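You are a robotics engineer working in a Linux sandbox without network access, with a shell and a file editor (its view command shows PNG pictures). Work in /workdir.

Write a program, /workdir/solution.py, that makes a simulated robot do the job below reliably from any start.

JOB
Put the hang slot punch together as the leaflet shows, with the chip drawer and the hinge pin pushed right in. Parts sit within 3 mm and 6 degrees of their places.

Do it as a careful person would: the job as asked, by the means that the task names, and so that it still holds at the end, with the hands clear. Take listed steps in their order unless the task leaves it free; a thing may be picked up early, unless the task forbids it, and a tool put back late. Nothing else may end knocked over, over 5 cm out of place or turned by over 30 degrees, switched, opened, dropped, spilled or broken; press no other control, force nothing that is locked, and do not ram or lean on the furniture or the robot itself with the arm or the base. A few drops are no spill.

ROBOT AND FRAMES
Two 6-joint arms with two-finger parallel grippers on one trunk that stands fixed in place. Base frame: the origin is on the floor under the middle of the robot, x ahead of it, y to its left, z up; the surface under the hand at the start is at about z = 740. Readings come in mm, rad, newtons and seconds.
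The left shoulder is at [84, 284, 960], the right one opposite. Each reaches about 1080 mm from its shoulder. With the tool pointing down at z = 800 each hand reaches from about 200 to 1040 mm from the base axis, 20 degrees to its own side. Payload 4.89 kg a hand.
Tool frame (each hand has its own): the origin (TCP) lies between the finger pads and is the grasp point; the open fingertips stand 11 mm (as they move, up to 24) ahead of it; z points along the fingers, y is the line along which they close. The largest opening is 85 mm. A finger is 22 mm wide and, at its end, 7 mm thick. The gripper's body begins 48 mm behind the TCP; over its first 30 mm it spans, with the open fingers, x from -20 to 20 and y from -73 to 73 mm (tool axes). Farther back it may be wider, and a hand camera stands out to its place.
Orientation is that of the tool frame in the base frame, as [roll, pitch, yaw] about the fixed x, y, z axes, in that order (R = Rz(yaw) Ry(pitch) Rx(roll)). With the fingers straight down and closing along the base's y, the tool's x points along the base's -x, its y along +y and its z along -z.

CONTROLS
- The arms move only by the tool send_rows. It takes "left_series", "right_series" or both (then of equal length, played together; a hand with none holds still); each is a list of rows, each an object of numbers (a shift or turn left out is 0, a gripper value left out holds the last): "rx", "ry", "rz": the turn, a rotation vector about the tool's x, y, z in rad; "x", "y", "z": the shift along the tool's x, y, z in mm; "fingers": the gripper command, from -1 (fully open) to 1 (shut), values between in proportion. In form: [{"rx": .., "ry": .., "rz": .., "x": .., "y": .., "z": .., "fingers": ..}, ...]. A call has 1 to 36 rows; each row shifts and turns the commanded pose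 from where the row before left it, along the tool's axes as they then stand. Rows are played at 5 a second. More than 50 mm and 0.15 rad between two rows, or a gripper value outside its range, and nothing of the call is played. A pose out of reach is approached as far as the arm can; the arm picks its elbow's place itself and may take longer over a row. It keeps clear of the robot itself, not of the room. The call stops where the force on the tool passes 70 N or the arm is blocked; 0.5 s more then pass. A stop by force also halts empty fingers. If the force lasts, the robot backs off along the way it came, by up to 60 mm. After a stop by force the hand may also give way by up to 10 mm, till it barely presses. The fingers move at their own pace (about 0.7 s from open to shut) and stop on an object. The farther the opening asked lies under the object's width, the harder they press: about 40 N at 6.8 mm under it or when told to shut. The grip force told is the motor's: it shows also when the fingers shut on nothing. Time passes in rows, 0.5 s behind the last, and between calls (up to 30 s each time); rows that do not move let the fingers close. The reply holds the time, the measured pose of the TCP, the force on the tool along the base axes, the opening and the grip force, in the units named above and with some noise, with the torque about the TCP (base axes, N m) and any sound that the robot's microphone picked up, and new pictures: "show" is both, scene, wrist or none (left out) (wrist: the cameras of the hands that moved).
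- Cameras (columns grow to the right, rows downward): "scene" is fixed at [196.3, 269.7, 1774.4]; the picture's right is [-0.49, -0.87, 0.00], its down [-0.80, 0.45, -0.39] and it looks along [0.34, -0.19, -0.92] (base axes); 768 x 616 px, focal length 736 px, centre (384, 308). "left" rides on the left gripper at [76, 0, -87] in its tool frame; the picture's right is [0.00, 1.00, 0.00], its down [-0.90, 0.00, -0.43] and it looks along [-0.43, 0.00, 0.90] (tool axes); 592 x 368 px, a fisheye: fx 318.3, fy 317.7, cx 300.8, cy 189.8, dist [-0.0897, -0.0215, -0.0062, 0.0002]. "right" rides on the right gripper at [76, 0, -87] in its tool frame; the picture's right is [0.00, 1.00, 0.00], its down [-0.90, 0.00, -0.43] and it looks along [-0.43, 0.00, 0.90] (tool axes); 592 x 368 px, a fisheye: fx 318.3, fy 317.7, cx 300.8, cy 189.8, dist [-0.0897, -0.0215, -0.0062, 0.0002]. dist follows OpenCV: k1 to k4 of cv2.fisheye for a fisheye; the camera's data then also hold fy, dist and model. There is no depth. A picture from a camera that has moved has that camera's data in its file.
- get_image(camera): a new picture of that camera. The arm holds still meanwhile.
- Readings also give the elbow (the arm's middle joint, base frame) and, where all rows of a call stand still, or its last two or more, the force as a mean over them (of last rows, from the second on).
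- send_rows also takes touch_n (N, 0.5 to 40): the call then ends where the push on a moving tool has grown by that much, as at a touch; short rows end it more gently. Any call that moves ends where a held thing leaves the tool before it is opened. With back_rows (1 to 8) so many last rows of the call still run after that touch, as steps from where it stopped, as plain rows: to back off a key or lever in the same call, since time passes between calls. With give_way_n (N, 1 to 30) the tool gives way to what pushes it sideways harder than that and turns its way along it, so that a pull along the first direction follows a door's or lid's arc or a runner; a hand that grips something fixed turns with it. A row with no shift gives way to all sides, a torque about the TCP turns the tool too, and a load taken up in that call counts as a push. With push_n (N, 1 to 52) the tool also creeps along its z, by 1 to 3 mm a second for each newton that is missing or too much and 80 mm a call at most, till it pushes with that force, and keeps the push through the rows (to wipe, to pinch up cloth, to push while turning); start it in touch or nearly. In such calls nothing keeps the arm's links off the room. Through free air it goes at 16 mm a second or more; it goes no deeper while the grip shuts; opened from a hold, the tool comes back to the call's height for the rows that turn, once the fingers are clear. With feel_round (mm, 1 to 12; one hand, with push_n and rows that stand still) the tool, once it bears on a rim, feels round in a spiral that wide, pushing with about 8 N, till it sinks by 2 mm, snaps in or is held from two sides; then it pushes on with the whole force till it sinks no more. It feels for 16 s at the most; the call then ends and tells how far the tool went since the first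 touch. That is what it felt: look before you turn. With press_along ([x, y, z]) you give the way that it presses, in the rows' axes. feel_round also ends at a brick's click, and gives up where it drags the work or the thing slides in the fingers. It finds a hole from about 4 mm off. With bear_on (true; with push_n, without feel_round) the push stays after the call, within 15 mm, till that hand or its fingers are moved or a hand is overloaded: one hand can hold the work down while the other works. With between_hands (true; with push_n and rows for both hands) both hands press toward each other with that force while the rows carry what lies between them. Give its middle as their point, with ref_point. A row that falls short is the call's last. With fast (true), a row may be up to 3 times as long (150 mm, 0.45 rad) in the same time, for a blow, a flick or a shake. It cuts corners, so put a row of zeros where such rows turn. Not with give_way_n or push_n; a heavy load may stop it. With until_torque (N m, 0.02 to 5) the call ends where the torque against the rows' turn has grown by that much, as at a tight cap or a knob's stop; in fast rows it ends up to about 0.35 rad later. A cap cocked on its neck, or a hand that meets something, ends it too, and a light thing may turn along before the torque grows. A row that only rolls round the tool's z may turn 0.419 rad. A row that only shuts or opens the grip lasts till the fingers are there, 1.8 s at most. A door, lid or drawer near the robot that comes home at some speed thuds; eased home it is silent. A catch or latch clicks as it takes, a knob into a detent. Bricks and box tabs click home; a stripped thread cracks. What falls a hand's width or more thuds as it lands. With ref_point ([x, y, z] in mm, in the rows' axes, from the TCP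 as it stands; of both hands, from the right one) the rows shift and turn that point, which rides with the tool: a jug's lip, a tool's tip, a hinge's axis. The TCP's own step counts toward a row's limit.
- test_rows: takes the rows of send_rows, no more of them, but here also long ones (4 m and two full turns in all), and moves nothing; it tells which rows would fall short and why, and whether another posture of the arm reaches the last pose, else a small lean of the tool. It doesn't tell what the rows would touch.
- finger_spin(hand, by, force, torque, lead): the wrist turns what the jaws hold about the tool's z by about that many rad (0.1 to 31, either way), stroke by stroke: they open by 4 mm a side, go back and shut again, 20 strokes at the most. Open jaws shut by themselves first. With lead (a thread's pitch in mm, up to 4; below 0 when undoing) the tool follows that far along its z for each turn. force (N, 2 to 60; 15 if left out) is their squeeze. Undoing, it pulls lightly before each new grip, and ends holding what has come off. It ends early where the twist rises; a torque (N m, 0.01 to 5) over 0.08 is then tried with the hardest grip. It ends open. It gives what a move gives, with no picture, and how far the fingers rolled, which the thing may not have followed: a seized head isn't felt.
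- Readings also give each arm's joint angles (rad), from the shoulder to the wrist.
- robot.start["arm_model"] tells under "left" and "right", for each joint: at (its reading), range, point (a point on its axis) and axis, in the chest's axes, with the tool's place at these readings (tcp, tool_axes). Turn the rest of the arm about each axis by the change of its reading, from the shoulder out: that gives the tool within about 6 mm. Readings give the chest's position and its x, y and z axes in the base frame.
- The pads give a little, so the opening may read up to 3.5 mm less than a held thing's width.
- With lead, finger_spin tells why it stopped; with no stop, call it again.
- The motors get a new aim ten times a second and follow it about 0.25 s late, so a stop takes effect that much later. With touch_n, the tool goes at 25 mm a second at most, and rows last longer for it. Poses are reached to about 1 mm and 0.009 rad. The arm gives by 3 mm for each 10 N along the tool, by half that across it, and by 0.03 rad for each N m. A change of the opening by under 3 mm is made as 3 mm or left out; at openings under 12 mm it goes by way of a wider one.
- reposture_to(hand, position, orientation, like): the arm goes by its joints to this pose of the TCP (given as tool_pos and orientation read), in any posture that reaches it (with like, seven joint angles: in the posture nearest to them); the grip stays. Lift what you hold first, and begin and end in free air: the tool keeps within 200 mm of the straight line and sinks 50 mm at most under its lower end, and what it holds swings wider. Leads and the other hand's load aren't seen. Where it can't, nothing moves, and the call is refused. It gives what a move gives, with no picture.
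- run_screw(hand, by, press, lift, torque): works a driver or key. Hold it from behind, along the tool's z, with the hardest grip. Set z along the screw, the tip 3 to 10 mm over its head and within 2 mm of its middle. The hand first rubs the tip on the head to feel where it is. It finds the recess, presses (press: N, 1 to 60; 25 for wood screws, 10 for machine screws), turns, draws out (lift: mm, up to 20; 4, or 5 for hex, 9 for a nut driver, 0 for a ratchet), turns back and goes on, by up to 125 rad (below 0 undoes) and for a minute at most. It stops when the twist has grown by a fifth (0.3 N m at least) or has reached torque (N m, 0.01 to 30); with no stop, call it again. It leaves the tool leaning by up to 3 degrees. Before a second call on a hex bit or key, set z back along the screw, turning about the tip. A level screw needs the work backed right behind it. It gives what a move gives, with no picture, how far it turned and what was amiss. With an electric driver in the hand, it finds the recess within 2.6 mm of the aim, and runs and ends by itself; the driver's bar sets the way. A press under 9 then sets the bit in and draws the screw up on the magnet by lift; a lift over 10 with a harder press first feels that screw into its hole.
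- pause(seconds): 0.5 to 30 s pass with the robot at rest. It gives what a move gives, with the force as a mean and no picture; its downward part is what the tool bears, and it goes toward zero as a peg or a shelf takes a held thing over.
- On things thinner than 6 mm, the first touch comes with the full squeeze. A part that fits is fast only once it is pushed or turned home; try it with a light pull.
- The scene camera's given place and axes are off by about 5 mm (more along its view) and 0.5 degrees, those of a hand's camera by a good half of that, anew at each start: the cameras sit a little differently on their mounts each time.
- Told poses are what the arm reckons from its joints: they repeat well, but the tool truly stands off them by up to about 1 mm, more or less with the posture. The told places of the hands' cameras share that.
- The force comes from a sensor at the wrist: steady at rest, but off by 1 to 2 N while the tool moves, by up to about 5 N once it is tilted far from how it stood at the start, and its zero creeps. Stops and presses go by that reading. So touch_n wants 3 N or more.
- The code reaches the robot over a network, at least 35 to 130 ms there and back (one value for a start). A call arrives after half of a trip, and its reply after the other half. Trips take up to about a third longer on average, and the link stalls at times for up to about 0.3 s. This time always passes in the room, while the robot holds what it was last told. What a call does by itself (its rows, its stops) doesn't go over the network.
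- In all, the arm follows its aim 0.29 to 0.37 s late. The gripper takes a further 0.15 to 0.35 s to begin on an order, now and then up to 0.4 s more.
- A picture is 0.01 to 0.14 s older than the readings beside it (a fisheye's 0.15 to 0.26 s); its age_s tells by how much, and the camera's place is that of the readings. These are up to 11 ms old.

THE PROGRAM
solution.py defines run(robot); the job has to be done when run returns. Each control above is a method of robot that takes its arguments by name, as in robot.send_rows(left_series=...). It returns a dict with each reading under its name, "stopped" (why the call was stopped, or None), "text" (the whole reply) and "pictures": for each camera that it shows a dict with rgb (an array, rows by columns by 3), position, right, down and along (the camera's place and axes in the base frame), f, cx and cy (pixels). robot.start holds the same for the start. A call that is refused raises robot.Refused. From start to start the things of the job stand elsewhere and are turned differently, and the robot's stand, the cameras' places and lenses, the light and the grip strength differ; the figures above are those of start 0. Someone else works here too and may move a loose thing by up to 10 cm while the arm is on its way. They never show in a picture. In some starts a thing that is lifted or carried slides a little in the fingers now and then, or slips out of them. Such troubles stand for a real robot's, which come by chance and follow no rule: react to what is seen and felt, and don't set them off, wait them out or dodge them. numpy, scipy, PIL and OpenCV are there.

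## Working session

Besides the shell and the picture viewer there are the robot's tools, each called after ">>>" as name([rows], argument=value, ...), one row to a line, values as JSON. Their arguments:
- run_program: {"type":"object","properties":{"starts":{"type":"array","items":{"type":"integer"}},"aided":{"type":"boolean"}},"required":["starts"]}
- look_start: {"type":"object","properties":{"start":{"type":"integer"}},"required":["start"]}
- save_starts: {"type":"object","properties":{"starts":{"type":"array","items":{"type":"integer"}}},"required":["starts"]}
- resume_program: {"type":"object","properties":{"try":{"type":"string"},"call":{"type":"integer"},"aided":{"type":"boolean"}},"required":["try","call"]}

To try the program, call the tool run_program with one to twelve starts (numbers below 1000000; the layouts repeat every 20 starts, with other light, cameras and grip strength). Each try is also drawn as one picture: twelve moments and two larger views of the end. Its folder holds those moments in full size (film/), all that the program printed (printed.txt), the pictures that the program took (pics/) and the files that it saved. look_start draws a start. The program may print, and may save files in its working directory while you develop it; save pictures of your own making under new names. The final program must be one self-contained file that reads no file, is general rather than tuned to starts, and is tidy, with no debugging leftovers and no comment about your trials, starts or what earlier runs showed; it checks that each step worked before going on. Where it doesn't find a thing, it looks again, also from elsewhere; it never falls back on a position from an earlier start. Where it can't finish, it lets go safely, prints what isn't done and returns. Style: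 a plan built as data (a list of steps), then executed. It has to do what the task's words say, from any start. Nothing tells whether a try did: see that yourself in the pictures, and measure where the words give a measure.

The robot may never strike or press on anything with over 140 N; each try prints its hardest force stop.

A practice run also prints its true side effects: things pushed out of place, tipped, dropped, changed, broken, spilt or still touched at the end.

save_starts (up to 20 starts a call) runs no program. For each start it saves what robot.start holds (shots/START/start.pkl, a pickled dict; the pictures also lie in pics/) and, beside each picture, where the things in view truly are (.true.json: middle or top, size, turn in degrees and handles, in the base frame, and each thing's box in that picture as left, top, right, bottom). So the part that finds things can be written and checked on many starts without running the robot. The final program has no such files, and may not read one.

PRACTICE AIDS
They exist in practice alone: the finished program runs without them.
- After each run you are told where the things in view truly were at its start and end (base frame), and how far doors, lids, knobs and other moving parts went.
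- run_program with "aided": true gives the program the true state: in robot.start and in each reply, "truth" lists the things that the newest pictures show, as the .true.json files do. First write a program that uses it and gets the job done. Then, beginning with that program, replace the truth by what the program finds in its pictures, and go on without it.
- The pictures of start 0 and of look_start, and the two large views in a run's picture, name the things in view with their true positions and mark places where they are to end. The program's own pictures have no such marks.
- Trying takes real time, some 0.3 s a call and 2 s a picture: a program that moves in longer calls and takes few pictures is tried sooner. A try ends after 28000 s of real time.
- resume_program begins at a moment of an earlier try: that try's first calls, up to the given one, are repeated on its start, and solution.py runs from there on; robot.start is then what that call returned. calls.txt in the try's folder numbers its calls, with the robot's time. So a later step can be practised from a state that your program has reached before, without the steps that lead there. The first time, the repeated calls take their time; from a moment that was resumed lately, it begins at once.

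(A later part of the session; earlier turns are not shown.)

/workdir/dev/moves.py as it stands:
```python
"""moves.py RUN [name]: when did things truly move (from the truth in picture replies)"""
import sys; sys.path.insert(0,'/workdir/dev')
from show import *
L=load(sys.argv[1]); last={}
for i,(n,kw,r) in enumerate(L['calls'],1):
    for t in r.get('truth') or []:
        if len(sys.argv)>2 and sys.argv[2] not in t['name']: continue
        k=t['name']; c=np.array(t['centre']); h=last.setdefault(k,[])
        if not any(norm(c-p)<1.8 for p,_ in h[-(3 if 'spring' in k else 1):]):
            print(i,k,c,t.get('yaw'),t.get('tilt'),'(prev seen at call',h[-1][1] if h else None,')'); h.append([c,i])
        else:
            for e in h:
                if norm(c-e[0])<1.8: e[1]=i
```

```bash
cd /workdir; cat src/p4_arm.py src/p5_parts.py src/p9_plan.py
```

```text
# -------------------------------------------------------------------------------------- arms

DOWN = pose(np.diag([-1.0, 1.0, -1.0]))
WIDEST = 85.0
LINK_RADII = (85, 85, 75, 62)       # round the elbow and the three wrist joints
LEAST_REACH = 165.0                 # of the wrist, from the axis that the arm stands on


def lean_and_yaw(T):
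    """Splits a tool pose into its lean from straight down (a rotation vector) and its yaw."""
    lean = swing(-Z, T[:3, 2])
    return to_twist(lean)[3:], heading(inv(lean) @ T @ DOWN)


def glide(A, B, pace, extra_yaw=0):
    """Evenly spaced tool poses from A (left out) to B."""
    (lean_a, yaw_a), (lean_b, yaw_b) = lean_and_yaw(A), lean_and_yaw(B)
    yaw = (yaw_b - yaw_a + 180) % 360 - 180 + extra_yaw
    n = max(1, math.ceil(max(norm(B[:3, 3] - A[:3, 3]) / pace,
                             (math.radians(abs(yaw)) + norm(lean_b - lean_a)) / 0.13)))
    return [from_twist(np.r_[A[:3, 3] + s * (B[:3, 3] - A[:3, 3]), lean_a + s * (lean_b - lean_a)])
            @ turn(Z, yaw_a + s * yaw) @ DOWN for s in np.arange(1, n + 1) / n]


def rows_along(poses):
    return [dict(zip(('x', 'y', 'z', 'rx', 'ry', 'rz'), to_twist(inv(a) @ b).tolist()))
            for a, b in zip(poses, poses[1:])]


class Arm:
    """One arm with its gripper and camera, driven by absolute tool poses."""

    def __init__(self, robot, readings, name):
        self.robot, self.readings, self.name = robot, readings, name
        self.side = 1 if name == 'left' else -1
        model = robot.start['arm_model'][name]
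        chest = pose(np.array(readings['chest axes']).T, readings['chest position'])
        self.moving = [i for i, (low, high) in enumerate(model['range']) if high > low]
        self.zero, self.limits = np.array(model['at'])[self.moving], np.array(model['range'])[self.moving]
        self.pivots = apply(chest, model['point'])[self.moving]
        self.axes = np.array(model['axis'])[self.moving] @ chest[:3, :3].T
        self.home = self.aim = self.tool
        self.hand, self.mount = Frame(self.tool), Frame(np.eye(4))

    @property
    def tool(self):
        R = Rotation.from_euler('xyz', self.readings[self.name + '_orientation']).as_matrix()
        return pose(R, self.readings[self.name + '_tool_pos'])

    @property
    def opening(self):
        return self.readings[self.name + '_grip_width']

    @property
    def force(self):
        return np.array(self.readings[self.name + '_wrist_force'])

    @property
    def gripper(self):
        return Frame(self.tool, shape=gripper_shape(round(self.opening)))

    def chain(self, joints):
        """The joints' pivots and axes, and the tool's pose, at these joint angles."""
        M, pivots, axes = np.eye(4), [], []
        for pivot, axis, q in zip(self.pivots, self.axes, joints - self.zero):
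            pivots.append(apply(M, pivot))
            axes.append(M[:3, :3] @ axis)
            M = M @ placed(turn(axis, math.degrees(q)), pivot, pivot)
        return np.array(pivots), np.array(axes), M @ self.home

    def solve(self, T, joints):
        """Joint angles near `joints` that give tool pose T, or None."""
        for _ in range(25):
            pivots, axes, M = self.chain(joints)
            error = np.r_[(T[:3, 3] - M[:3, 3]) / 300, to_twist(T @ inv(M))[3:]]
            if norm(error) < 0.005:
                return joints
            J = np.c_[cross(axes, M[:3, 3] - pivots) / 300, axes].T
            step = J.T @ np.linalg.solve(J @ J.T + 1e-4 * np.eye(6), error)
            joints = joints + step / max(1, abs(step).max() / 0.5)
        return None

    def within(self, joints, margin):
        return joints is not None and bool(
            ((joints > self.limits[:, 0] + margin) & (joints < self.limits[:, 1] - margin)).all())

    def reaches(self, T, room):
        """Whether the arm gets to T in its usual posture, with play in every joint and its links off the room."""
        joints = self.solve(T, self.zero)
        if joints is None:
            return False
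        joints = np.r_[joints[:-1], (joints[-1] + math.pi) % math.tau - math.pi]
        pivots = self.chain(joints)[0]
        return (self.within(joints, np.array([0.1, 0.1, 0.2, 0.1, 0.1, 0.12])) and abs(math.sin(joints[4])) > 0.3
                and norm((pivots[4] - pivots[0])[:2]) > LEAST_REACH and (room.distances(pivots[2:]) > LINK_RADII).all())

    def route(self, targets, pace):
        """Poses through the targets, each time turning the way that the wrist allows."""
        poses, joints = [self.aim], np.array(self.readings[self.name + '_joint angles'])[self.moving]
        for target in targets:
            for extra_yaw in (0, 360, -360):
                leg, q = glide(poses[-1], target, pace, extra_yaw), joints
                for T in glide(poses[-1], target, 60, extra_yaw):
                    q = self.solve(T, q)
                    if not self.within(q, 0.02):
                        break
                else:
                    poses, joints = poses + leg, q
                    break
            else:
                raise Trouble(f'the {self.name} arm cannot get there')
        return poses

    def allows(self, *targets):
        """Whether the robot, which keeps clear of itself, would take the arm through the targets."""
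        with suppress(Trouble, self.robot.Refused):
            poses = self.route(targets, 100)
            some = [poses[round(i)] for i in np.linspace(0, len(poses) - 1, min(len(poses), 37))]
            text = self.robot.test_rows(**{self.name + '_series': rows_along(some)})['text']
            print('   refused', self.name, targets[-1][:3, 3].round(), text[:150]) if 'fall short' in text else 0  # debug
            return 'fall short' not in text
        return False

    def send(self, rows, **options):
        try:
            reply = self.robot.send_rows(**{self.name + '_series': rows}, **options)
        except self.robot.Refused as refusal:
            raise Trouble(f'a move was refused: {refusal}') from None
        self.readings.update(reply)
        self.hand.T = self.tool
        return reply['stopped']

    def move(self, *targets, pace=40.0, opening=None, **options):
        """Moves through the targets. False if a touch or anything else ended it early."""
        poses = self.route(targets, pace)
        poses.append(poses[-1])
        for first in range(0, len(poses) - 1, 36):
            leg = poses[first:first + 37]
            rows = rows_along(leg)
            if opening is not None:
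                rows[0]['fingers'] = 1 - 2 * min(opening, WIDEST) / WIDEST
            stopped = self.send(rows, **options)
            if stopped:
                self.aim = self.nearest_on(leg)
                return False
            self.aim = leg[-1]
        return True

    def nearest_on(self, poses):
        """Where on a path the arm stands, or its own pose if it has left the path."""
        at, best = self.tool[:3, 3], (2.0, self.tool)
        for A, B in zip(poses, poses[1:]):
            step = B[:3, 3] - A[:3, 3]
            s = np.clip((at - A[:3, 3]) @ step / (step @ step + 1e-9), 0, 1)
            T = A @ from_twist(s * to_twist(inv(A) @ B))
            best = min(best, (apart(T, self.tool, 60), T), key=lambda c: c[0])
        return best[1]

    def go(self, *targets, **options):
        """A move through free air, which has to arrive."""
        for _ in range(3):
            if not self.move(*targets, **options):
                raise Trouble(f'the {self.name} arm was stopped: {self.readings["stopped"]}')
            if apart(self.aim, self.tool, 100) < 3:
                return
            if norm(self.force) > 9:
                raise Trouble(f'the {self.name} hand has met something')
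            self.aim, targets = self.tool, targets[-1:]
        raise Trouble(f'the {self.name} arm falls short')

    def settle(self, target, point, across=np.zeros(3)):
        """Works the joints' play out, so that `point` (tool frame) is true across the given direction."""
        self.go(target)
        for tolerance in (0.4, 0.6):
            miss = apply(target, point) - apply(self.tool, point)
            miss -= across * (miss @ across)
            if norm(miss) < tolerance:
                break
            self.move(shift(0.8 * miss) @ self.aim)

    def grip(self, opening):
        self.send([dict(fingers=1 - 2 * min(opening, WIDEST) / WIDEST)])


# ------------------------------------------------------------------------------------- parts

LEVEL = np.eye(4)


@dataclass(frozen=True, eq=False)
class Hold:
    """Where the fingers take a part: they close along `across` and reach `depth` past `point`."""
    point: tuple
    across: np.ndarray
    width: float
    depth: float
    cost: float = 0.0


@dataclass(frozen=True, eq=False)
class Stance:
    """A way for a part to lie, and the turns in which to look for it so."""
    pose: np.ndarray
    unusual: bool = False
    yaws: range = range(0, 360, 10)


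def usual(*turns):
    return tuple(Stance(turn(axis, degrees)) for axis, degrees in turns)


def tumbled(*turns):
    return tuple(Stance(turn(axis, degrees), True) for axis, degrees in turns)


@dataclass(frozen=True, eq=False)
class Kind:
    name: str
    shape: Shape
    stances: tuple                  # the ways it may lie, the best one to be picked up from first
    holds: tuple = ()
    tint: tuple = (0, 0)            # red and blue over green, against the mat; None for bare wire
    sparkle: float = 0.0            # the least that it sparkles in a close view, if it is bare metal
    twins: tuple = (LEVEL,)         # moves that bring it onto itself
    slack: tuple = (20, 20, 20, 0.3, 0.3, 0.3)      # how freely a fit may move it where it lies (base axes)
    slip: tuple = (4, 0.7, 4, 0.01, 0.15, 0.01)     # and in the fingers (tool axes); None if they hide it
    clarity: float = 1.0            # how much of its outline shows against the mat, compared with a plain part's

    @property
    def slight(self):
        """Whether it is so small or thin that any clutter may look like it."""
        return self.sparkle > 0

    @cached_property
    def grips(self):
        """Every hold with every tool pose, in the part's frame, that takes it there."""
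        grips = []
        for hold, flip, lean in itertools.product(self.holds, (1, -1), range(0, 360, 6)):
            y, z = flip * hold.across, apply(turn(hold.across, lean) @ swing(Y, hold.across), -Z)
            tcp = hold.point + z * (hold.depth - fingertip(hold.width))
            grips.append((hold, pose(np.transpose([cross(y, z), y, z]), tcp)))
        return grips


BODY = Kind('slot punch body', body_shape(), usual((Y, 0)))
DRAWER = Kind(
    'chip drawer', drawer_shape(), usual((Y, 0)) + tumbled((Y, 180), (Y, 90), (Y, -90), (X, 15), (X, -15)),
    (Hold((0, -82.3, 9), X, 21.8, 6.5), Hold((0, -55, 6), X, 37, 3.5, 30), Hold((0, -35, 6), X, 37, 3.5, 45),
     Hold((0, -78, 9), Z, 15.4, 8, 45)), (0.17, 0))
DIE = Kind(
    'die plate', plate_shape(-40, 3.8), usual((Y, 0)) + tumbled((Y, 22), (Y, -22), (X, 22), (X, -22)),
    (Hold((-13, 0, 2), Y, 57, 3.5), Hold((-24, 0, 2), Y, 57, 3.5, 15), Hold((-2, 0, 2), Y, 57, 3.5, 15),
     Hold((-13, 0, 2), X, 54, 3.5, 45)), (0.015, 0))
GUIDE = Kind(
    'guide block', plate_shape(-32.1, 9.9, step=2),
    usual((Y, 0)) + tumbled((Y, 180), (Y, 90), (Y, -90), (X, 90), (X, -90), (Y, 22), (Y, -22), (X, 22), (X, -22)),
    (Hold((-9, 0, 5), Y, 57, 3.5), Hold((-19, 0, 5), Y, 57, 3.5, 15), Hold((1, 0, 5), Y, 57, 3.5, 15),
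     Hold((-9, 0, 6), X, 46.1, 3.5, 45)), (0.03, -0.03))
SPRING = Kind(
    'return spring', spring_shape(), (Stance(LEVEL, yaws=range(1)), Stance(turn(Y, 90), yaws=range(0, 180, 15))),
    (Hold((0, 0, 9), Y, 11.6, 4.5), Hold((0, 0, 7.8), Z, 15.6, 3, 45)), None, 0.024,
    tuple(placed(turn(Z, spin) @ turn(Y, over), 7.8 * Z, 7.8 * Z) for spin in range(0, 360, 15) for over in (0, 180)),
    slack=(20, 20, 0.5, 0.002, 0.002, 0.3), slip=None, clarity=0.72)
HEAD = Kind(
    'punch head', head_shape(), usual((Y, 33), (Y, 0)) + tumbled((Y, 170), (Y, -84), (X, 65), (X, -65)),
    (Hold((-7, 0, 4), Y, 57, 6), Hold((-16, 0, 4), Y, 57, 6, 12), Hold((3, 0, 4), Y, 57, 6, 12),
     Hold((-4, 0, 4), X, 48.5, 6, 45)), (0.12, -0.25))
LEVER = Kind(
    'slot punch lever', lever_shape(), usual((Y, -8)) + tumbled((Y, 180), (X, 90), (X, -90), (Y, 14), (Y, -30)),
    (Hold((-33, 0, 8), Y, 56, 6.5), Hold((-45, 0, 8), Y, 56, 6.5, 10), Hold((-57, 0, 8), Y, 56, 6.5, 25),
     Hold((-70, 0, 8), Y, 56, 6.5, 45), Hold((-42, 0, 9), Z, 11.7, 0.5, 45)), (0.07, -0.12))
PIN = Kind(
    'hinge pin', pin_shape(), (Stance(turn(X, -3), yaws=range(0, 360, 4)),) + tumbled((X, 14), (X, -20)),
    (Hold((0, -10, 0), X, 13.6, 5), Hold((0, -16, 0), X, 13.6, 5, 12), Hold((0, 14, 0), X, 4.8, 3, 45)),
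    (0.05, -0.05), 0.01, tuple(turn(Y, spin) for spin in range(0, 360, 8)))

BODY_SLACK = (10, 10, 0.7, 0.003, 0.003, 0.2)


class Part(Frame):
    """A part and what is known of its pose.

    `track` holds its poses on the way into the body, the seat first, each with the play that it has there."""

    def __init__(self, kind, track=()):
        super().__init__(None, shape=kind.shape)
        self.kind, self.name, self.track = kind, kind.name, track
        self.stances = [stance for stance in kind.stances if not stance.unusual]
        self.last_seen, self.not_at, self.looks, self.fitted = None, [], 0, False

    def put(self, T, slack=None, parent=None):
        self.T, self.prior, self.slack, self.parent = T, T, slack, parent

    def lay(self, T, slack=None):
        """Puts it at T in the world, on a frame in its middle that has the base's axes."""
        middle = shift(apply(T, self.shape.centre))
        self.put(inv(middle) @ T, None, Frame(middle, slack))
        self.fitted = False

    def lose(self, near):
        """It may have fallen, so it may lie any way up."""
        self.put(None)
        self.last_seen, self.not_at, self.stances, self.fitted = near, [], self.kind.stances, False

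    def like(self, T):
        """Its pose, or that twin of it which is nearest to T."""
        return min((self.world @ twin for twin in self.kind.twins), key=lambda own: apart(own, T, 30))


@dataclass(frozen=True, eq=False)
class Grasp:
    arm: Arm
    pick: np.ndarray            # the tool's pose in the world
    in_hand: np.ndarray         # the part's pose in the tool frame
    hold: Hold
    opening: float


# ---------------------------------------------------------------------------------- the plan

@dataclass(frozen=True, eq=False)
class Step:
    """One picture of the leaflet. Poses and points are in the body's frame."""
    kind: Kind
    skill: type
    seat: np.ndarray
    start: float                # the part is lined up this far before its seat
    enough: float               # it is safely in once it is this near its seat
    focus: tuple                # where it goes in
    nudges: tuple               # where it is tried, one place after the other
    touch: float = 7.0          # the force (N) that tells that it has caught on its way in
    lead: tuple = (0, 0, 0)     # the point of the part that goes in first, in the part's frame

    @property
    def track(self):
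        return [(shift(-gap * self.skill.way) @ self.seat, self.skill.play(gap)) for gap in range(0, self.start, 4)]


def nudges(*shifts, lift=0.0):
    """Twice where it is measured to be, then to either side by each of the shifts."""
    return tuple(lift * Z + way for way in (0, 0, *(sign * way for way in shifts for sign in (1, -1))))


PLAN = [
    Step(DRAWER, SlideIn, shift((-20.1, 29.4, 1.5)), 80, 58, (-20.1, -48, 10), nudges(1.2 * X, Z, lift=0.8), 10),
    Step(DIE, LowerIn, shift((POST_X, 0, 20)), 41, 4.5, (-5, 0, 45), nudges(X, Y)),
    Step(GUIDE, LowerIn, shift((POST_X, 0, 24)), 37, 3, (-5, 0, 45), nudges(X, Y)),
    Step(SPRING, LowerIn, shift((POST_X, -POST_Y, 34)), 27, 13, (POST_X, -POST_Y, 50), nudges(1.8 * X)[1:], 4.5),
    Step(SPRING, LowerIn, shift((POST_X, POST_Y, 34)), 27, 13, (POST_X, POST_Y, 50), nudges(1.8 * X)[1:], 4.5),
    Step(HEAD, LowerIn, shift((POST_X, 0, 50)), 12, 2.2, (-5, 0, 50), nudges(X, Y)),
    Step(LEVER, RockIn, shift((45, 0, 60)), 24, 1.8, (15, 0, 60), nudges(X, 1.5 * Y), 4, (0, -28, -9.6)),
    Step(PIN, SlideIn, shift((45, -BODY_SIDE, 60)), 88, 50, (45, -48, 60), nudges(1.2 * X, 1.2 * Z), 10, (0, 76, 0)),
]
ATTEMPTS = 7


def persist(name, action, attempts=3):
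    """Tries an action till it works; False if it never does."""
    for _ in range(attempts):
        print('==', name)  # debug
        try:
            action()
            return True
        except Trouble as trouble:
            print(f'{name}: {trouble}')
    return False


def prepare(bench, finder):
    """Finds mat and body, tunes the hand cameras on the body, and looks the loose parts over."""
    finder.place_mat(bench.robot.start['pictures']['scene'])
    finder.find_body()
    for arm in bench.arms:
        bench.park(bench.other(arm))
        bench.calibrate(arm)
    finder.survey(SWEEPS[0])


def clear_hands(bench):
    for arm in bench.arms:
        persist(f'clearing the {arm.name} hand', lambda: bench.park(arm))


def assemble(fittings):
    """Carries out the first step that is open, again and again, till none is or that one has failed too often."""
    while True:
        earlier = list(itertools.takewhile(lambda fitting: fitting.done, fittings))
        if len(earlier) == len(fittings) or fittings[len(earlier)].failures == ATTEMPTS:
            return
        fitting = fittings[len(earlier)]
        print('==', fitting.part.name)  # debug
        try:
            if fitting.drawn_back:
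                for under in earlier:
                    if under.part.kind is earlier[-1].part.kind:
                        under.check_again()
                fitting.drawn_back = False
            fitting.attempt()
        except Trouble as trouble:
            print(f'{fitting.part.name}: {trouble}')
            fitting.failures += 1
            fitting.recover()
            clear_hands(fitting.bench)


def look_over(fittings):
    """Pressing the pin home may ease the drawer out, and the other way round. They are looked at in turn."""
    drawer, pin = fittings[0], fittings[-1]
    for fitting in (drawer, pin, drawer):
        if not (drawer.done and pin.done) or persist(f'last look at the {fitting.part.name}', fitting.check_again, 1):
            return
        assemble(fittings)


def run(robot):
    bench = Bench(robot, [Part(step.kind, step.track) for step in PLAN])
    finder = Finder(bench)
    fittings = [step.skill(bench, finder, step, part) for step, part in zip(PLAN, bench.parts)]
    if persist('looking round', lambda: prepare(bench, finder)):
        assemble(fittings)
        look_over(fittings)
    clear_hands(bench)
    not_done = [fitting.part.name for fitting in fittings if not fitting.done]
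    print('Not done: ' + ', '.join(not_done) if not_done else 'The punch is put together.')
```

```bash
cd /workdir; ls runs/020_start160 runs/020_start160/film; ls runs/020_start160/pics | sed -n 60,90p; python3 dev/moves.py 20_160 lever | tail; python3 dev/moves.py 20_160 mat | tail -5
```

```text
runs/020_start160:
calls.txt
debug.txt
film
film.png
log.pkl
pics
printed.txt
solution.py

runs/020_start160/film:
00_0s.png
01_26s.png
02_74s.png
03_124s.png
04_161s.png
05_202s.png
06_288s.png
07_365s.png
08_453s.png
09_560s.png
10_748s.png
11_872s.png
131_left.png
136_left.json
136_left.png
139_left.json
139_left.png
143_left.json
143_left.png
155_left.json
155_left.png
156_right.json
156_right.png
171_right.json
171_right.png
172_left.json
172_left.png
177_left.json
177_left.png
180_left.json
180_left.png
186_right.json
186_right.png
189_right.json
189_right.png
193_left.json
193_left.png
197_left.json
197_left.png
200_left.json
200_left.png
212_left.json
212_left.png
354 slot punch lever [563. 117. 829.] -66.0 6 (prev seen at call 353 )
355 slot punch lever [564. 114. 829.] -66.0 6 (prev seen at call 354 )
356 slot punch lever [563. 116. 822.] -66.0 1 (prev seen at call 355 )
357 slot punch lever [564. 116. 808.] -66.0 1 (prev seen at call 356 )
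402 slot punch lever [564. 119. 808.] -64.0 0 (prev seen at call 401 )
405 slot punch lever [562. 122. 808.] -64.0 1 (prev seen at call 404 )
435 slot punch lever [562. 124. 808.] -68.0 1 (prev seen at call 434 )
436 slot punch lever [562. 126. 808.] -68.0 1 (prev seen at call 435 )
438 slot punch lever [561. 128. 808.] -68.0 1 (prev seen at call 437 )
439 slot punch lever [562. 126. 808.] -66.0 1 (prev seen at call 438 )
1 grey work mat [532.  84. 755.] -90.0 0 (prev seen at call None )
```

```bash
cd /workdir; cat dev/calls.py; cat dev/moves.py; cat dev/hook.py; python3 dev/moves.py 20_160 lever | head -12
```

```text
import sys, pickle, glob, numpy as np
np.set_printoptions(suppress=True, linewidth=200)
r, _, st = sys.argv[1].partition('_')
L=pickle.load(open(glob.glob(f'/workdir/runs/{int(r):03d}_start{st or "*"}/log.pkl')[0],'rb'))
a,b=int(sys.argv[2]),int(sys.argv[3])
for i,(n,kw,r) in enumerate(L['calls'],1):
    if a<=i<=b:
        if n=='get_image': print(i,'img',kw.get('camera')); continue
        if n=='test_rows': print(i,'test'); continue
        arms=[k[:-7] for k in kw if k.endswith('_series')] or [kw.get('hand','left')]
        for arm in arms:
            rows=kw.get(arm+'_series',[])
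            print(i,arm[0],len(rows),{k:v for k,v in kw.items() if not k.endswith('_series')},'t',r['t'],r[arm+'_tool_pos'],r[arm+'_orientation'],'F',r[arm+'_wrist_force'],'w',r[arm+'_grip_width'],r[arm+'_grip_force'],'| oF',r[('left' if arm=='right' else 'right')+'_wrist_force'],(r['stopped'] or '')[:110])
"""moves.py RUN [name]: when did things truly move (from the truth in picture replies)"""
import sys; sys.path.insert(0,'/workdir/dev')
from show import *
L=load(sys.argv[1]); last={}
for i,(n,kw,r) in enumerate(L['calls'],1):
    for t in r.get('truth') or []:
        if len(sys.argv)>2 and sys.argv[2] not in t['name']: continue
        k=t['name']; c=np.array(t['centre']); h=last.setdefault(k,[])
        if not any(norm(c-p)<1.8 for p,_ in h[-(3 if 'spring' in k else 1):]):
            print(i,k,c,t.get('yaw'),t.get('tilt'),'(prev seen at call',h[-1][1] if h else None,')'); h.append([c,i])
        else:
            for e in h:
                if norm(c-e[0])<1.8: e[1]=i


# ---- development logging (left out of the final build)
import pickle as _pickle, traceback as _traceback, time as _time
np.set_printoptions(suppress=True, linewidth=200)
_LOG = dict(views=[], fits=[], calls=[])
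_fit, _run, _view_init = fit, run, View.__init__
_NCALL = [0]
import builtins as _builtins
_DBG = open('debug.txt', 'w')
def _dbg(*a):
    _builtins.print(f'[{_NCALL[0]}]', *a, file=_DBG, flush=True)
def print(*a):
    _builtins.print(*a); _dbg(*a)

def _init(self, picture, mount, grippers=()):
    _view_init(self, picture, mount, grippers)
    self.index = len(_LOG['views'])
    _LOG['views'].append(dict(picture={k: (v if k != 'rgb' else cv2.imencode('.png', v)[1]) for k, v in picture.items()},
                              mount=mount.T, grippers=[(g.T, g.opening) for g in grippers], truth=_LOG.get('truth'), call=_NCALL[0]))
View.__init__ = _init
_gr = Arm.gripper.fget
def _gripper(self):
    g = _gr(self); g.opening = round(self.opening); return g
Arm.gripper = property(_gripper)

_best_fit = best_fit
_DEPTH = [0]
def best_fit(thing, frame, starts, views, reaches, blockers=()):
    before = [thing.world]
    _DEPTH[0] += 1
    out = _best_fit(thing, frame, starts, views, reaches, blockers)
    _DEPTH[0] -= 1
    _note([thing], before, views, blockers)
    return out

def fit(things, views, reaches=ROUGH, blockers=()):
    before = [t.world for t in things]
    out = _fit(things, views, reaches, blockers)
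    if not _DEPTH[0]:
        _note(things, before, views, blockers)
    return out

def _note(things, before, views, blockers):
    _LOG['fits'].append(dict(things=[(getattr(t, 'name', 'mat'), t.world, b, t.score) for t, b in zip(things, before)],
                             views=[(v.index, v.world) for v in views],
                             blockers=[(getattr(t, 'name', 'mat'), t.world) for t in blockers if t not in things]))

class _Proxy:
    def __init__(self, robot):
        self._r = robot; self.start = robot.start; self.Refused = robot.Refused
    def __getattr__(self, name):
        f = getattr(self._r, name)
        def call(**kw):
            _NCALL[0] += 1
            r = f(**kw)
            if r.get('truth'): _LOG['truth'] = r['truth']
            _LOG.setdefault('cpu', []).append(_time.process_time())
            _LOG['calls'].append((name, {k: v for k, v in kw.items()}, {k: v for k, v in r.items() if k != 'pictures'}))
            for line in r['text'].split('\n'):
                if any(w in line for w in ('sound', 'heard', 'click', 'thud', 'left the')):
                    _dbg('   !!', line[:200])
            return r
        return call

def run(robot):
    t0 = _time.process_time()
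    try:
        _run(_Proxy(robot))
    except Exception:
        print(_traceback.format_exc()[-1500:])
    finally:
        print('cpu', round(_time.process_time() - t0), 'pictures', len(_LOG['views']))
        _pickle.dump(_LOG, open('log.pkl', 'wb'))
1 slot punch lever [652. -14. 753.] 109.0 8 (prev seen at call None )
294 slot punch lever [586.  69. 826.] -89.0 17 (prev seen at call 293 )
295 slot punch lever [585.  69. 824.] -89.0 15 (prev seen at call 294 )
302 slot punch lever [ 577. -216.  768.] 89.0 7 (prev seen at call 301 )
303 slot punch lever [ 576. -216.  755.] 90.0 7 (prev seen at call 302 )
305 slot punch lever [ 576. -217.  753.] 90.0 8 (prev seen at call 304 )
343 slot punch lever [561. 117. 845.] -67.0 1 (prev seen at call 342 )
345 slot punch lever [561. 117. 842.] -67.0 1 (prev seen at call 344 )
350 slot punch lever [563. 117. 833.] -66.0 0 (prev seen at call 349 )
354 slot punch lever [563. 117. 829.] -66.0 6 (prev seen at call 353 )
355 slot punch lever [564. 114. 829.] -66.0 6 (prev seen at call 354 )
356 slot punch lever [563. 116. 822.] -66.0 1 (prev seen at call 355 )
```

```bash
cd /workdir; cat src/p1_geometry.py; sed -n 1,271p src/p2_shapes.py
```

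```text
"""Assembles the hang slot punch in the leaflet's order.

Every part has an edge model. Colour says roughly where a part lies, and fitting its edges in the
hand cameras' pictures says exactly where. A held part is measured against the body just before it
goes in, goes in under a force guard, and is looked at again once the fingers have let go.
Lengths are in mm, angles in degrees unless a name says otherwise, poses are 4x4 matrices.
"""
import itertools
import math
from contextlib import suppress
from dataclasses import dataclass, replace
from functools import cached_property, lru_cache

import cv2
import numpy as np
from scipy.spatial import ConvexHull
from scipy.spatial.transform import Rotation

# ---------------------------------------------------------------------------------- geometry

X, Y, Z = np.eye(3)
norm = np.linalg.norm


def cross(a, b):
    return a[..., (1, 2, 0)] * b[..., (2, 0, 1)] - a[..., (2, 0, 1)] * b[..., (1, 2, 0)]


def pose(R=None, p=(0, 0, 0)):
    T = np.eye(4)
    if R is not None:
        T[:3, :3] = R
    T[:3, 3] = p
    return T


def shift(p):
    return pose(None, p)


def turn(axis, degrees):
    return pose(cv2.Rodrigues(np.asarray(axis, float) * math.radians(degrees))[0])


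def inv(T):
    return pose(T[:3, :3].T, -T[:3, :3].T @ T[:3, 3])


def apply(T, points):
    return np.asarray(points, float) @ T[:3, :3].T + T[:3, 3]


def from_twist(v):
    return pose(cv2.Rodrigues(np.array(v[3:], float))[0], v[:3])


def to_twist(T):
    return np.r_[T[:3, 3], Rotation.from_matrix(T[:3, :3]).as_rotvec()]


def apart(A, B, arm):
    """How far two poses are apart, a turn counting as the way it moves a point at `arm`."""
    return norm(to_twist(inv(A) @ B) * (1, 1, 1, arm, arm, arm))


def angle(a, b):
    return math.degrees(math.atan2(norm(cross(a, b)), np.dot(a, b)))


def swing(a, b):
    """The least turn that takes direction a to direction b."""
    axis = cross(a, b)
    if norm(axis) < 1e-9:
        axis = cross(a, np.array([0.36, 0.48, 0.8]))
    return turn(axis / norm(axis), angle(a, b))


def heading(T):
    return math.degrees(math.atan2(T[1, 0], T[0, 0]))


def placed(R, point, at):
    """The pose with the turn of R that brings its own `point` to `at`."""
    return pose(R[:3, :3], np.asarray(at, float) - R[:3, :3] @ np.asarray(point, float))


class Trouble(Exception):
    """A step did not work out; it may be tried again."""


# ------------------------------------------------------------------------------------ shapes

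def faces(points):
    """The planes that bound a convex solid; those of the box round it blunt its sharp edges."""
    box = np.c_[np.r_[np.eye(3), -np.eye(3)], np.r_[-points.max(0), points.min(0)]]
    return np.unique(np.round(np.r_[ConvexHull(points).equations, box], 4) + 0.0, axis=0)


class Shape:
    """Sample points on a thing's edges, and the convex solids that it is made of."""

    def __init__(self, gap=2.0):
        self.gap, self.samples, self.solids = gap, [], []

    def line(self, a, b, r0=0.0, r1=None):
        """A straight edge; with radii, the two outlines of a round rod along it."""
        a, b = np.array(a, float), np.array(b, float)
        n = max(1, round(norm(b - a) / self.gap))
        for s in (np.arange(n) + 0.5) / n:
            r = r0 if r1 is None else r0 + s * (r1 - r0)
            self.samples += [np.r_[a + s * (b - a), (b - a) / norm(b - a), k] for k in {r, -r}]

    def path(self, points, closed=True):
        for a, b in zip(points, list(points[1:]) + ([points[0]] if closed else [])):
            self.line(a, b)

    def arc(self, centre, u, v, r, start=0, end=360, n=14):
        for a in np.radians(start + (end - start) * (np.arange(n) + 0.5) / n):
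            c, s = math.cos(a), math.sin(a)
            self.samples.append(np.r_[centre + r * (c * u + s * v), c * v - s * u, 0])

    def solid(self, points):
        self.solids.append(np.array(points, float))

    def block(self, xs, ys, zs):
        self.solid(list(itertools.product(xs, ys, zs)))

    def drum(self, a, b, u, v, r):
        self.solid([c + r * (math.cos(t) * u + math.sin(t) * v) for c in (a, b) for t in np.arange(10) * math.pi / 5])

    def prism(self, outline, ys):
        """The edges of an (x, z) outline drawn out along y."""
        for y in ys:
            self.path([(x, y, z) for x, z in outline])
        for x, z in outline:
            self.line((x, ys[0], z), (x, ys[1], z))

    def box(self, xs, ys, zs):
        self.prism([(xs[0], zs[0]), (xs[1], zs[0]), (xs[1], zs[1]), (xs[0], zs[1])], ys)
        self.block(xs, ys, zs)

    def done(self):
        samples = np.array(self.samples).reshape(-1, 7)
        self.points, self.tangents, self.radii = samples[:, :3], samples[:, 3:6], samples[:, 6]
        planes = [faces(solid) for solid in self.solids]
        self.planes = np.float32([np.resize(p, (max(map(len, planes)), 4)) for p in planes])
        self.corners = np.vstack(self.solids)
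        self.centre = (self.corners.min(0) + self.corners.max(0)) / 2
        self.radius = norm(self.corners - self.centre, axis=1).max()
        self.middles = np.array([solid.mean(0) for solid in self.solids])
        self.cores = -self.distances(self.middles)
        return self

    def outline(self, T, eye):
        """The edge samples that face the eye when the shape is at pose T: points and tangents in the world."""
        eye = apply(inv(T), eye)
        side = cross(self.tangents, self.points - eye)
        across = norm(side, axis=1) + 1e-9
        points = self.points + side * (self.radii / across)[:, None]
        keep = ~self.hides(points, eye) & (across > 0.24 * norm(self.points - eye, axis=1))
        return apply(T, points[keep]), self.tangents[keep] @ T[:3, :3].T

    def heights(self, points):
        """For each solid, each of its faces and each point: how far the point is outside the face."""
        return self.planes @ np.vstack([np.transpose(points), np.ones(len(points))], dtype=np.float32)

    def hides(self, points, eye, shrink=0.25):
        """Which points have a solid between them and the eye."""
        start, end = self.heights(points) + shrink, self.heights([eye]) + shrink
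        drop = start - end
        crossing = start / np.where(drop == 0, 1e-9, drop)
        enter, leave = np.where(drop >= 0, crossing, 0).max(1), np.where(drop < 0, crossing, 1).min(1)
        return ((np.maximum(enter, 0) < np.minimum(leave, 1)) & (end.max(1) > 0)).any(0)

    def distances(self, points):
        """At least how far each point is from the solids; below 0 inside."""
        return self.heights(points).max(1).min(0)


POST_X, POST_Y, POST_TOP = 3.0, 17.0, 57.0
BODY_SIDE, CHEEK_TOP = 38.0, 69.7


def body_shape():
    """Origin under the middle of the base; the tower is at +x, the drawer's tunnel at -y."""
    s, top, side = Shape(), 19.6, BODY_SIDE
    s.line((-59, -28.7, top), (-59, 28.7, top))
    s.line((33.2, -side, top), (33.2, side, top))
    s.path([(-26, -15.7, top), (-9.1, -15.7, top), (-9.1, 15.7, top), (-26, 15.7, top)])
    s.path([(-39.3, -side, 15.4), (-0.9, -side, 15.4), (-0.9, -side, 1.5)], closed=False)
    s.line((-39.3, -side, 1.5), (-39.3, -side, 15.4))
    s.solid([(x, k * y, z) for x, y in ((-59, 28.7), (-56.3, 35.3), (-49.7, side), (59, side))
             for k in (-1, 1) for z in (0, top)])
    for x, z in ((33.2, 52.5), (36.3, 52.5), (53.6, 52.5), (59, 52.5)):
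        s.line((x, -28.8, z), (x, 28.8, z))
    for xs, z in (((33.2, 59), 50), ((33.2, 36.3), 52.5), ((53.6, 59), 52.5)):
        s.block(xs, (-28.8, 28.8), (top, z))
    cheek = [(33.2, top), (33.2, 64.6), (34.7, 68.2), (38.3, CHEEK_TOP),
             (53.9, CHEEK_TOP), (57.5, 68.2), (59, 64.6), (59, top)]
    for k in (-1, 1):
        s.line((-49.7, k * side, top), (33.2, k * side, top))
        s.arc((-49.7, k * 28.7, top), -X, k * Y, 9.3, 0, 90, 6)
        for y, foot in ((k * 28.8, 52.5), (k * side, top)):
            s.path([(x, y, max(z, foot)) for x, z in cheek], closed=False)
            s.arc((45, y, 60), X, Z, 3.35)
        s.solid([(x, k * y, z) for x, z in cheek for y in (28.8, side)])
        foot = np.array([POST_X, k * POST_Y, 0])
        s.line(foot + top * Z, foot + 50 * Z, 2.5)
        s.drum(foot + top * Z, foot + POST_TOP * Z, X, Y, 2.4)
    return s.done()


def plate_shape(front, height, step=None):
    """Die plate or guide block. Origin on the underside between the two post holes."""
    s, ys = Shape(), (-28.55, 28.55)
    if step:
        s.prism([(front, step), (-14, step), (-14, 0), (14, 0), (14, height), (front, height)], ys)
        s.block((front, 14), ys, (step, height))
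        s.block((-14, 14), ys, (0, height))
    else:
        s.box((front, 14), ys, (0, height))
    for z, out in ((height, 0.02), (step or 0, -0.02)):
        s.line((-26, -10.8, z + out), (-26, 10.8, z + out))
        s.arc((-20.3, 0, z + out), X, Y, 5.2, -70, 70, 6)
        for k in (-1, 1):
            s.arc((-23, k * 10.8, z + out), X, k * Y, 3.0, 0, 180, 6)
            s.line((-20, k * 6, z + out), (-20, k * 10.8, z + out))
            s.arc((0, k * POST_Y, height if out > 0 else 0), X, Y, 2.55)
    return s.done()


def head_shape():
    """Origin on the plate's underside between the two post holes; the punch hangs at -x."""
    s, top, tip = Shape(), 7.8, -23.4
    s.box((-28.2, 20.3), (-28.6, 28.6), (0, top))
    for z in (top, top + 3.5):
        s.arc((-0.8, 0, z), X, Y, 6.8, n=20)
    s.drum((-0.8, 0, top), (-0.8, 0, top + 3.5), X, Y, 6.8)
    for k in (-1, 1):
        for z in (0, top):
            s.arc((0, k * POST_Y, z), X, Y, 2.7)
        s.line((-22.9, k * 10.9, 0), (-22.9, k * 10.9, tip), 2.85)
        s.arc((-22.9, k * 10.9, tip), X, k * Y, 2.85, 0, 180, 6)
    s.line((-25.7, -10.9, tip), (-25.7, 10.9, tip))
    s.solid([(-22.9 + 2.85 * math.cos(a), k * (10.9 + 2.85 * math.sin(a)), z)
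             for a in np.arange(5) * math.pi / 4 for k in (-1, 1) for z in (0, tip)])
    return s.done()


def drawer_shape():
    """Origin under the middle of the nose; the handle is at -y."""
    s, rim = Shape(), 11.8
    s.box((-18.5, 18.5), (-67.8, 0), (0.6, rim))
    s.path([(-15.6, -64.9, rim), (15.6, -64.9, rim), (15.6, -2.9, rim), (-15.6, -2.9, rim)])
    s.gap = 1.0
    s.box((-10.9, 10.9), (-83.2, -68.1), (1.0, 16.4))
    return s.done()


def spring_shape():
    """Origin under the middle; the axis is z."""
    s = Shape(gap=1.0)
    s.line(0.8 * Z, 14.8 * Z, 5.8)
    for z in (0.3, 15.3):
        s.arc(z * Z, X, Y, 5.8, n=28)
        s.arc(z * Z, X, Y, 4.0, n=20)
    s.drum(0.2 * Z, 15.4 * Z, X, Y, 5.8)
    return s.done()


def lever_shape():
    """Origin in the middle of the bore; the lever reaches out to -x."""
    s, ys = Shape(), (-27.7, 27.7)
    back = [(7.6, 8.8), (6.3, 11.8), (3.3, 13.1), (-46.7, 14.8), (-99.1, 11.5), (-99.1, 3)]
    for y in ys:
        s.path([(x, y, z) for x, z in back + [(-7.8, 3), (-7.8, -9.6), (7.6, -9.6)]])
        s.arc((0, y, 0), X, Z, 3.25)
    for x, z in ((-99.1, 11.5), (-99.1, 3), (-7.8, -9.6), (7.6, -9.6)):
        s.line((x, ys[0], z), (x, ys[1], z))
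    s.line((3.3, ys[0], 8.8), (3.3, ys[1], 8.8), 4.3)
    s.solid([(x, y, z) for x, z in back + [(7.6, 3)] for y in ys])
    s.block((-7.8, 7.6), ys, (-9.6, 4))
    return s.done()


def pin_shape():
    """Origin in the knob's inner face; the tip is at +y."""
    s = Shape(gap=1.5)
    s.line(0 * Y, 68 * Y, 2.3)
    s.line(68 * Y, 76 * Y, 2.3, 1.6)
    s.arc(76 * Y, X, Z, 1.6, n=8)
    s.line(-14 * Y, 0 * Y, 6.65)
    for y in (-14, 0):
        s.arc(y * Y, X, Z, 6.65, n=24)
    s.drum(-14 * Y, 0 * Y, X, Z, 6.65)
    s.drum(0 * Y, 68 * Y, X, Z, 2.3)
    s.drum(0 * Y, 76 * Y, X, Z, 1.6)
    return s.done()


MAT_HALF, MAT_THICKNESS = np.array([170.0, 400.0]), 6.0


def mat_shape(rim=True):
    """The mat with its wooden rests. Origin in the middle of its top."""
    s = Shape(gap=3.0)
    for xs, ys, top in (((-2.3, 60), (-199.5, -159.5), 14.7), ((-71, -45), (263, 307), 24.7),
                        ((-109, -65), (150, 190), 7.7), ((7, 45), (150, 190), 5.8)):
        for x in xs:
            s.box((x - 3, x + 3), ys, (0, top))
    for y in (-274, -318.7):
        s.box((-89, -71), (y - 4, y + 4), (0, 12))
    if rim:
        s.gap = 8.0
        s.path([(*(MAT_HALF * k), 0) for k in ((1, 1), (1, -1), (-1, -1), (-1, 1))])
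    return s.done()


def room_shape():
    """Keep-out zones in the mat's frame: mat, table, the wall on the left, and the leaflet behind the mat."""
    s = Shape()
    s.block((-MAT_HALF[0], MAT_HALF[0]), (-MAT_HALF[1], MAT_HALF[1]), (-20, 0))
    s.block((-400, 600), (-900, 900), (-200, -MAT_THICKNESS))
    s.block((-900, 900), (612, 900), (-200, 1500))
    s.solid([(x, y, z) for x, z in ((190, -6), (275, 270), (500, 270), (500, -6)) for y in (-330, 330)])
    return s.done()


CAMERA_IN_TOOL = pose(np.array([[0, 1, 0], [-0.9023, 0, -0.4311], [-0.4311, 0, 0.9023]]).T, (76, 0, -87))
FINGER_HALF_WIDTH = 11.0
FINGER_PROFILE = (      # how far up from the tip, how thick there, and half as wide
    (0, 7, 11), (5, 7, 11), (6, 12.5, 11), (34, 13, 11), (44, 28, 20), (51, 32, 20), (60, 32, 20))


def fingertip(opening):
    """How far the fingertips stand ahead of the TCP."""
    return math.sqrt(57.2 ** 2 - (opening / 2 - 5.5) ** 2) - 33.0


@lru_cache(None)
def gripper_shape(opening):
    """Fingers, body, camera and wrist in the tool frame; `skin` holds points on their surface."""
    s, tip, skin = Shape(), fingertip(opening), []
    ups, thicks, halves = zip(*FINGER_PROFILE)
    for k in (-1, 1):
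        for pair in zip(FINGER_PROFILE, FINGER_PROFILE[1:]):
            s.solid([(x, k * (opening / 2 + y), tip - up) for up, thick, half in pair
                     for x in (-half, half) for y in (0, thick)])
        for up in (0, 3, 6, 11, 16, 22, 28, 34, 39, 44, 51, 60):
            thick, half = np.interp(up, ups, thicks), np.interp(up, ups, halves)
            skin += [(x, k * (opening / 2 + y), tip - up) for x in np.linspace(-half, half, 6)
                     for y in (0, thick / 2, thick)]
    span = 45 + opening / 3
    for xs, ys, zs in (((-20, 20), (-span, span), (-78, -48)), ((-38, 38), (-42, 42), (-150, -78)),
                       ((62, 104), (-22, 22), (-118, -76)), ((-58, 58), (-58, 58), (-290, -150))):
        s.block(xs, ys, zs)
        skin += itertools.product(*(np.linspace(*ends, 4) for ends in (xs, ys, zs)))
    s.skin = np.array(skin)
    return s.done()
```

```bash
cd /workdir; for f in runs/01[5-9]*/debug.txt runs/020*/debug.txt; do grep -A3 -E "pick .*\((-45|-57|-70), 0, 8\)" $f | grep -E "pick|measure|lever:" | cut -c1-150 | sed "s|^|$(echo $f | cut -c6-17) |"; done; echo; cat runs/020*/debug.txt runs/019*/debug.txt runs/017*/debug.txt | grep -oE "pick .*\(-?[0-9.]+, -?[0-9.]+, -?[0-9.]+\)" | grep -oE "\(-?[0-9.]+, -?[0-9.]+, -?[0-9.]+\)" | sort | uniq -c
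```

```text
016_start120 [366] pick right [677.1  -4.6 767.7] [-0.04  0.13  0.  ] 18 (-70, 0, 8) 76 moved [0.2 0.  0.3] [0.81 0.67 0.75]
016_start120 [378]   measure [0.64 0.85] slip [-1.469 -0.875  0.239 -0.003  0.001 -0.003] body [0.84 0.6 ] [571.938  84.002 745.653  -0.      0.      0.005]
017_start136 [68] pick right [ 515.3 -124.3  770.1] [-0.   -0.03  0.  ] -22 (-57, 0, 8) 76 moved [ 0.5  0.1 -0.3] [0.66 0.79 0.77]
017_start136 [76]    !! stopped in row 6 (right hand): the held thing left the tool; the commanded pose is now the measured one
017_start140 [293] pick right [677.3  -3.9 767.9] [-0.03  0.13  0.  ] 19 (-70, 0, 8) 76 moved [-0.1  0.2  0.1] [0.78 0.58 0.62]
017_start140 [305]   measure [0.47 0.81] slip [ 1.552 -0.695  0.961  0.008 -0.006 -0.014] body [0.68 0.6 ] [574.855  88.019 745.736   0.001  -0.      0.008]
019_start136 [69] pick right [ 514.4 -124.1  770.7] [-0.01 -0.04  0.  ] -22 (-57, 0, 8) 76 moved [-0.4  0.3 -0. ] [0.68 0.78 0.77]
019_start156 [68] pick right [ 516.2 -121.7  769.7] [-0.   -0.03  0.  ] -22 (-57, 0, 8) 76 moved [ 0.6  0.2 -0.3] [0.64 0.69 0.74]
020_start160 [289] pick right [675.9  -4.9 767.4] [-0.05  0.14  0.  ] 19 (-70, 0, 8) 70 moved [ 0.2  0.  -0.2] [0.76 0.74 0.58]
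020_start160 [299] slot punch lever: the body is not where it was

     37 (-13, 0, 2)
      1 (-16, 0, 4)
     39 (-33, 0, 8)
      3 (-57, 0, 8)
     34 (-7, 0, 4)
      2 (-70, 0, 8)
     37 (-9, 0, 5)
      3 (-9, 0, 6)
     38 (0, -10, 0)
      4 (0, -16, 0)
      4 (0, -55, 6)
     45 (0, -82.3, 9)
      1 (0, 0, 7.8)
     76 (0, 0, 9)
      3 (3, 0, 4)
```

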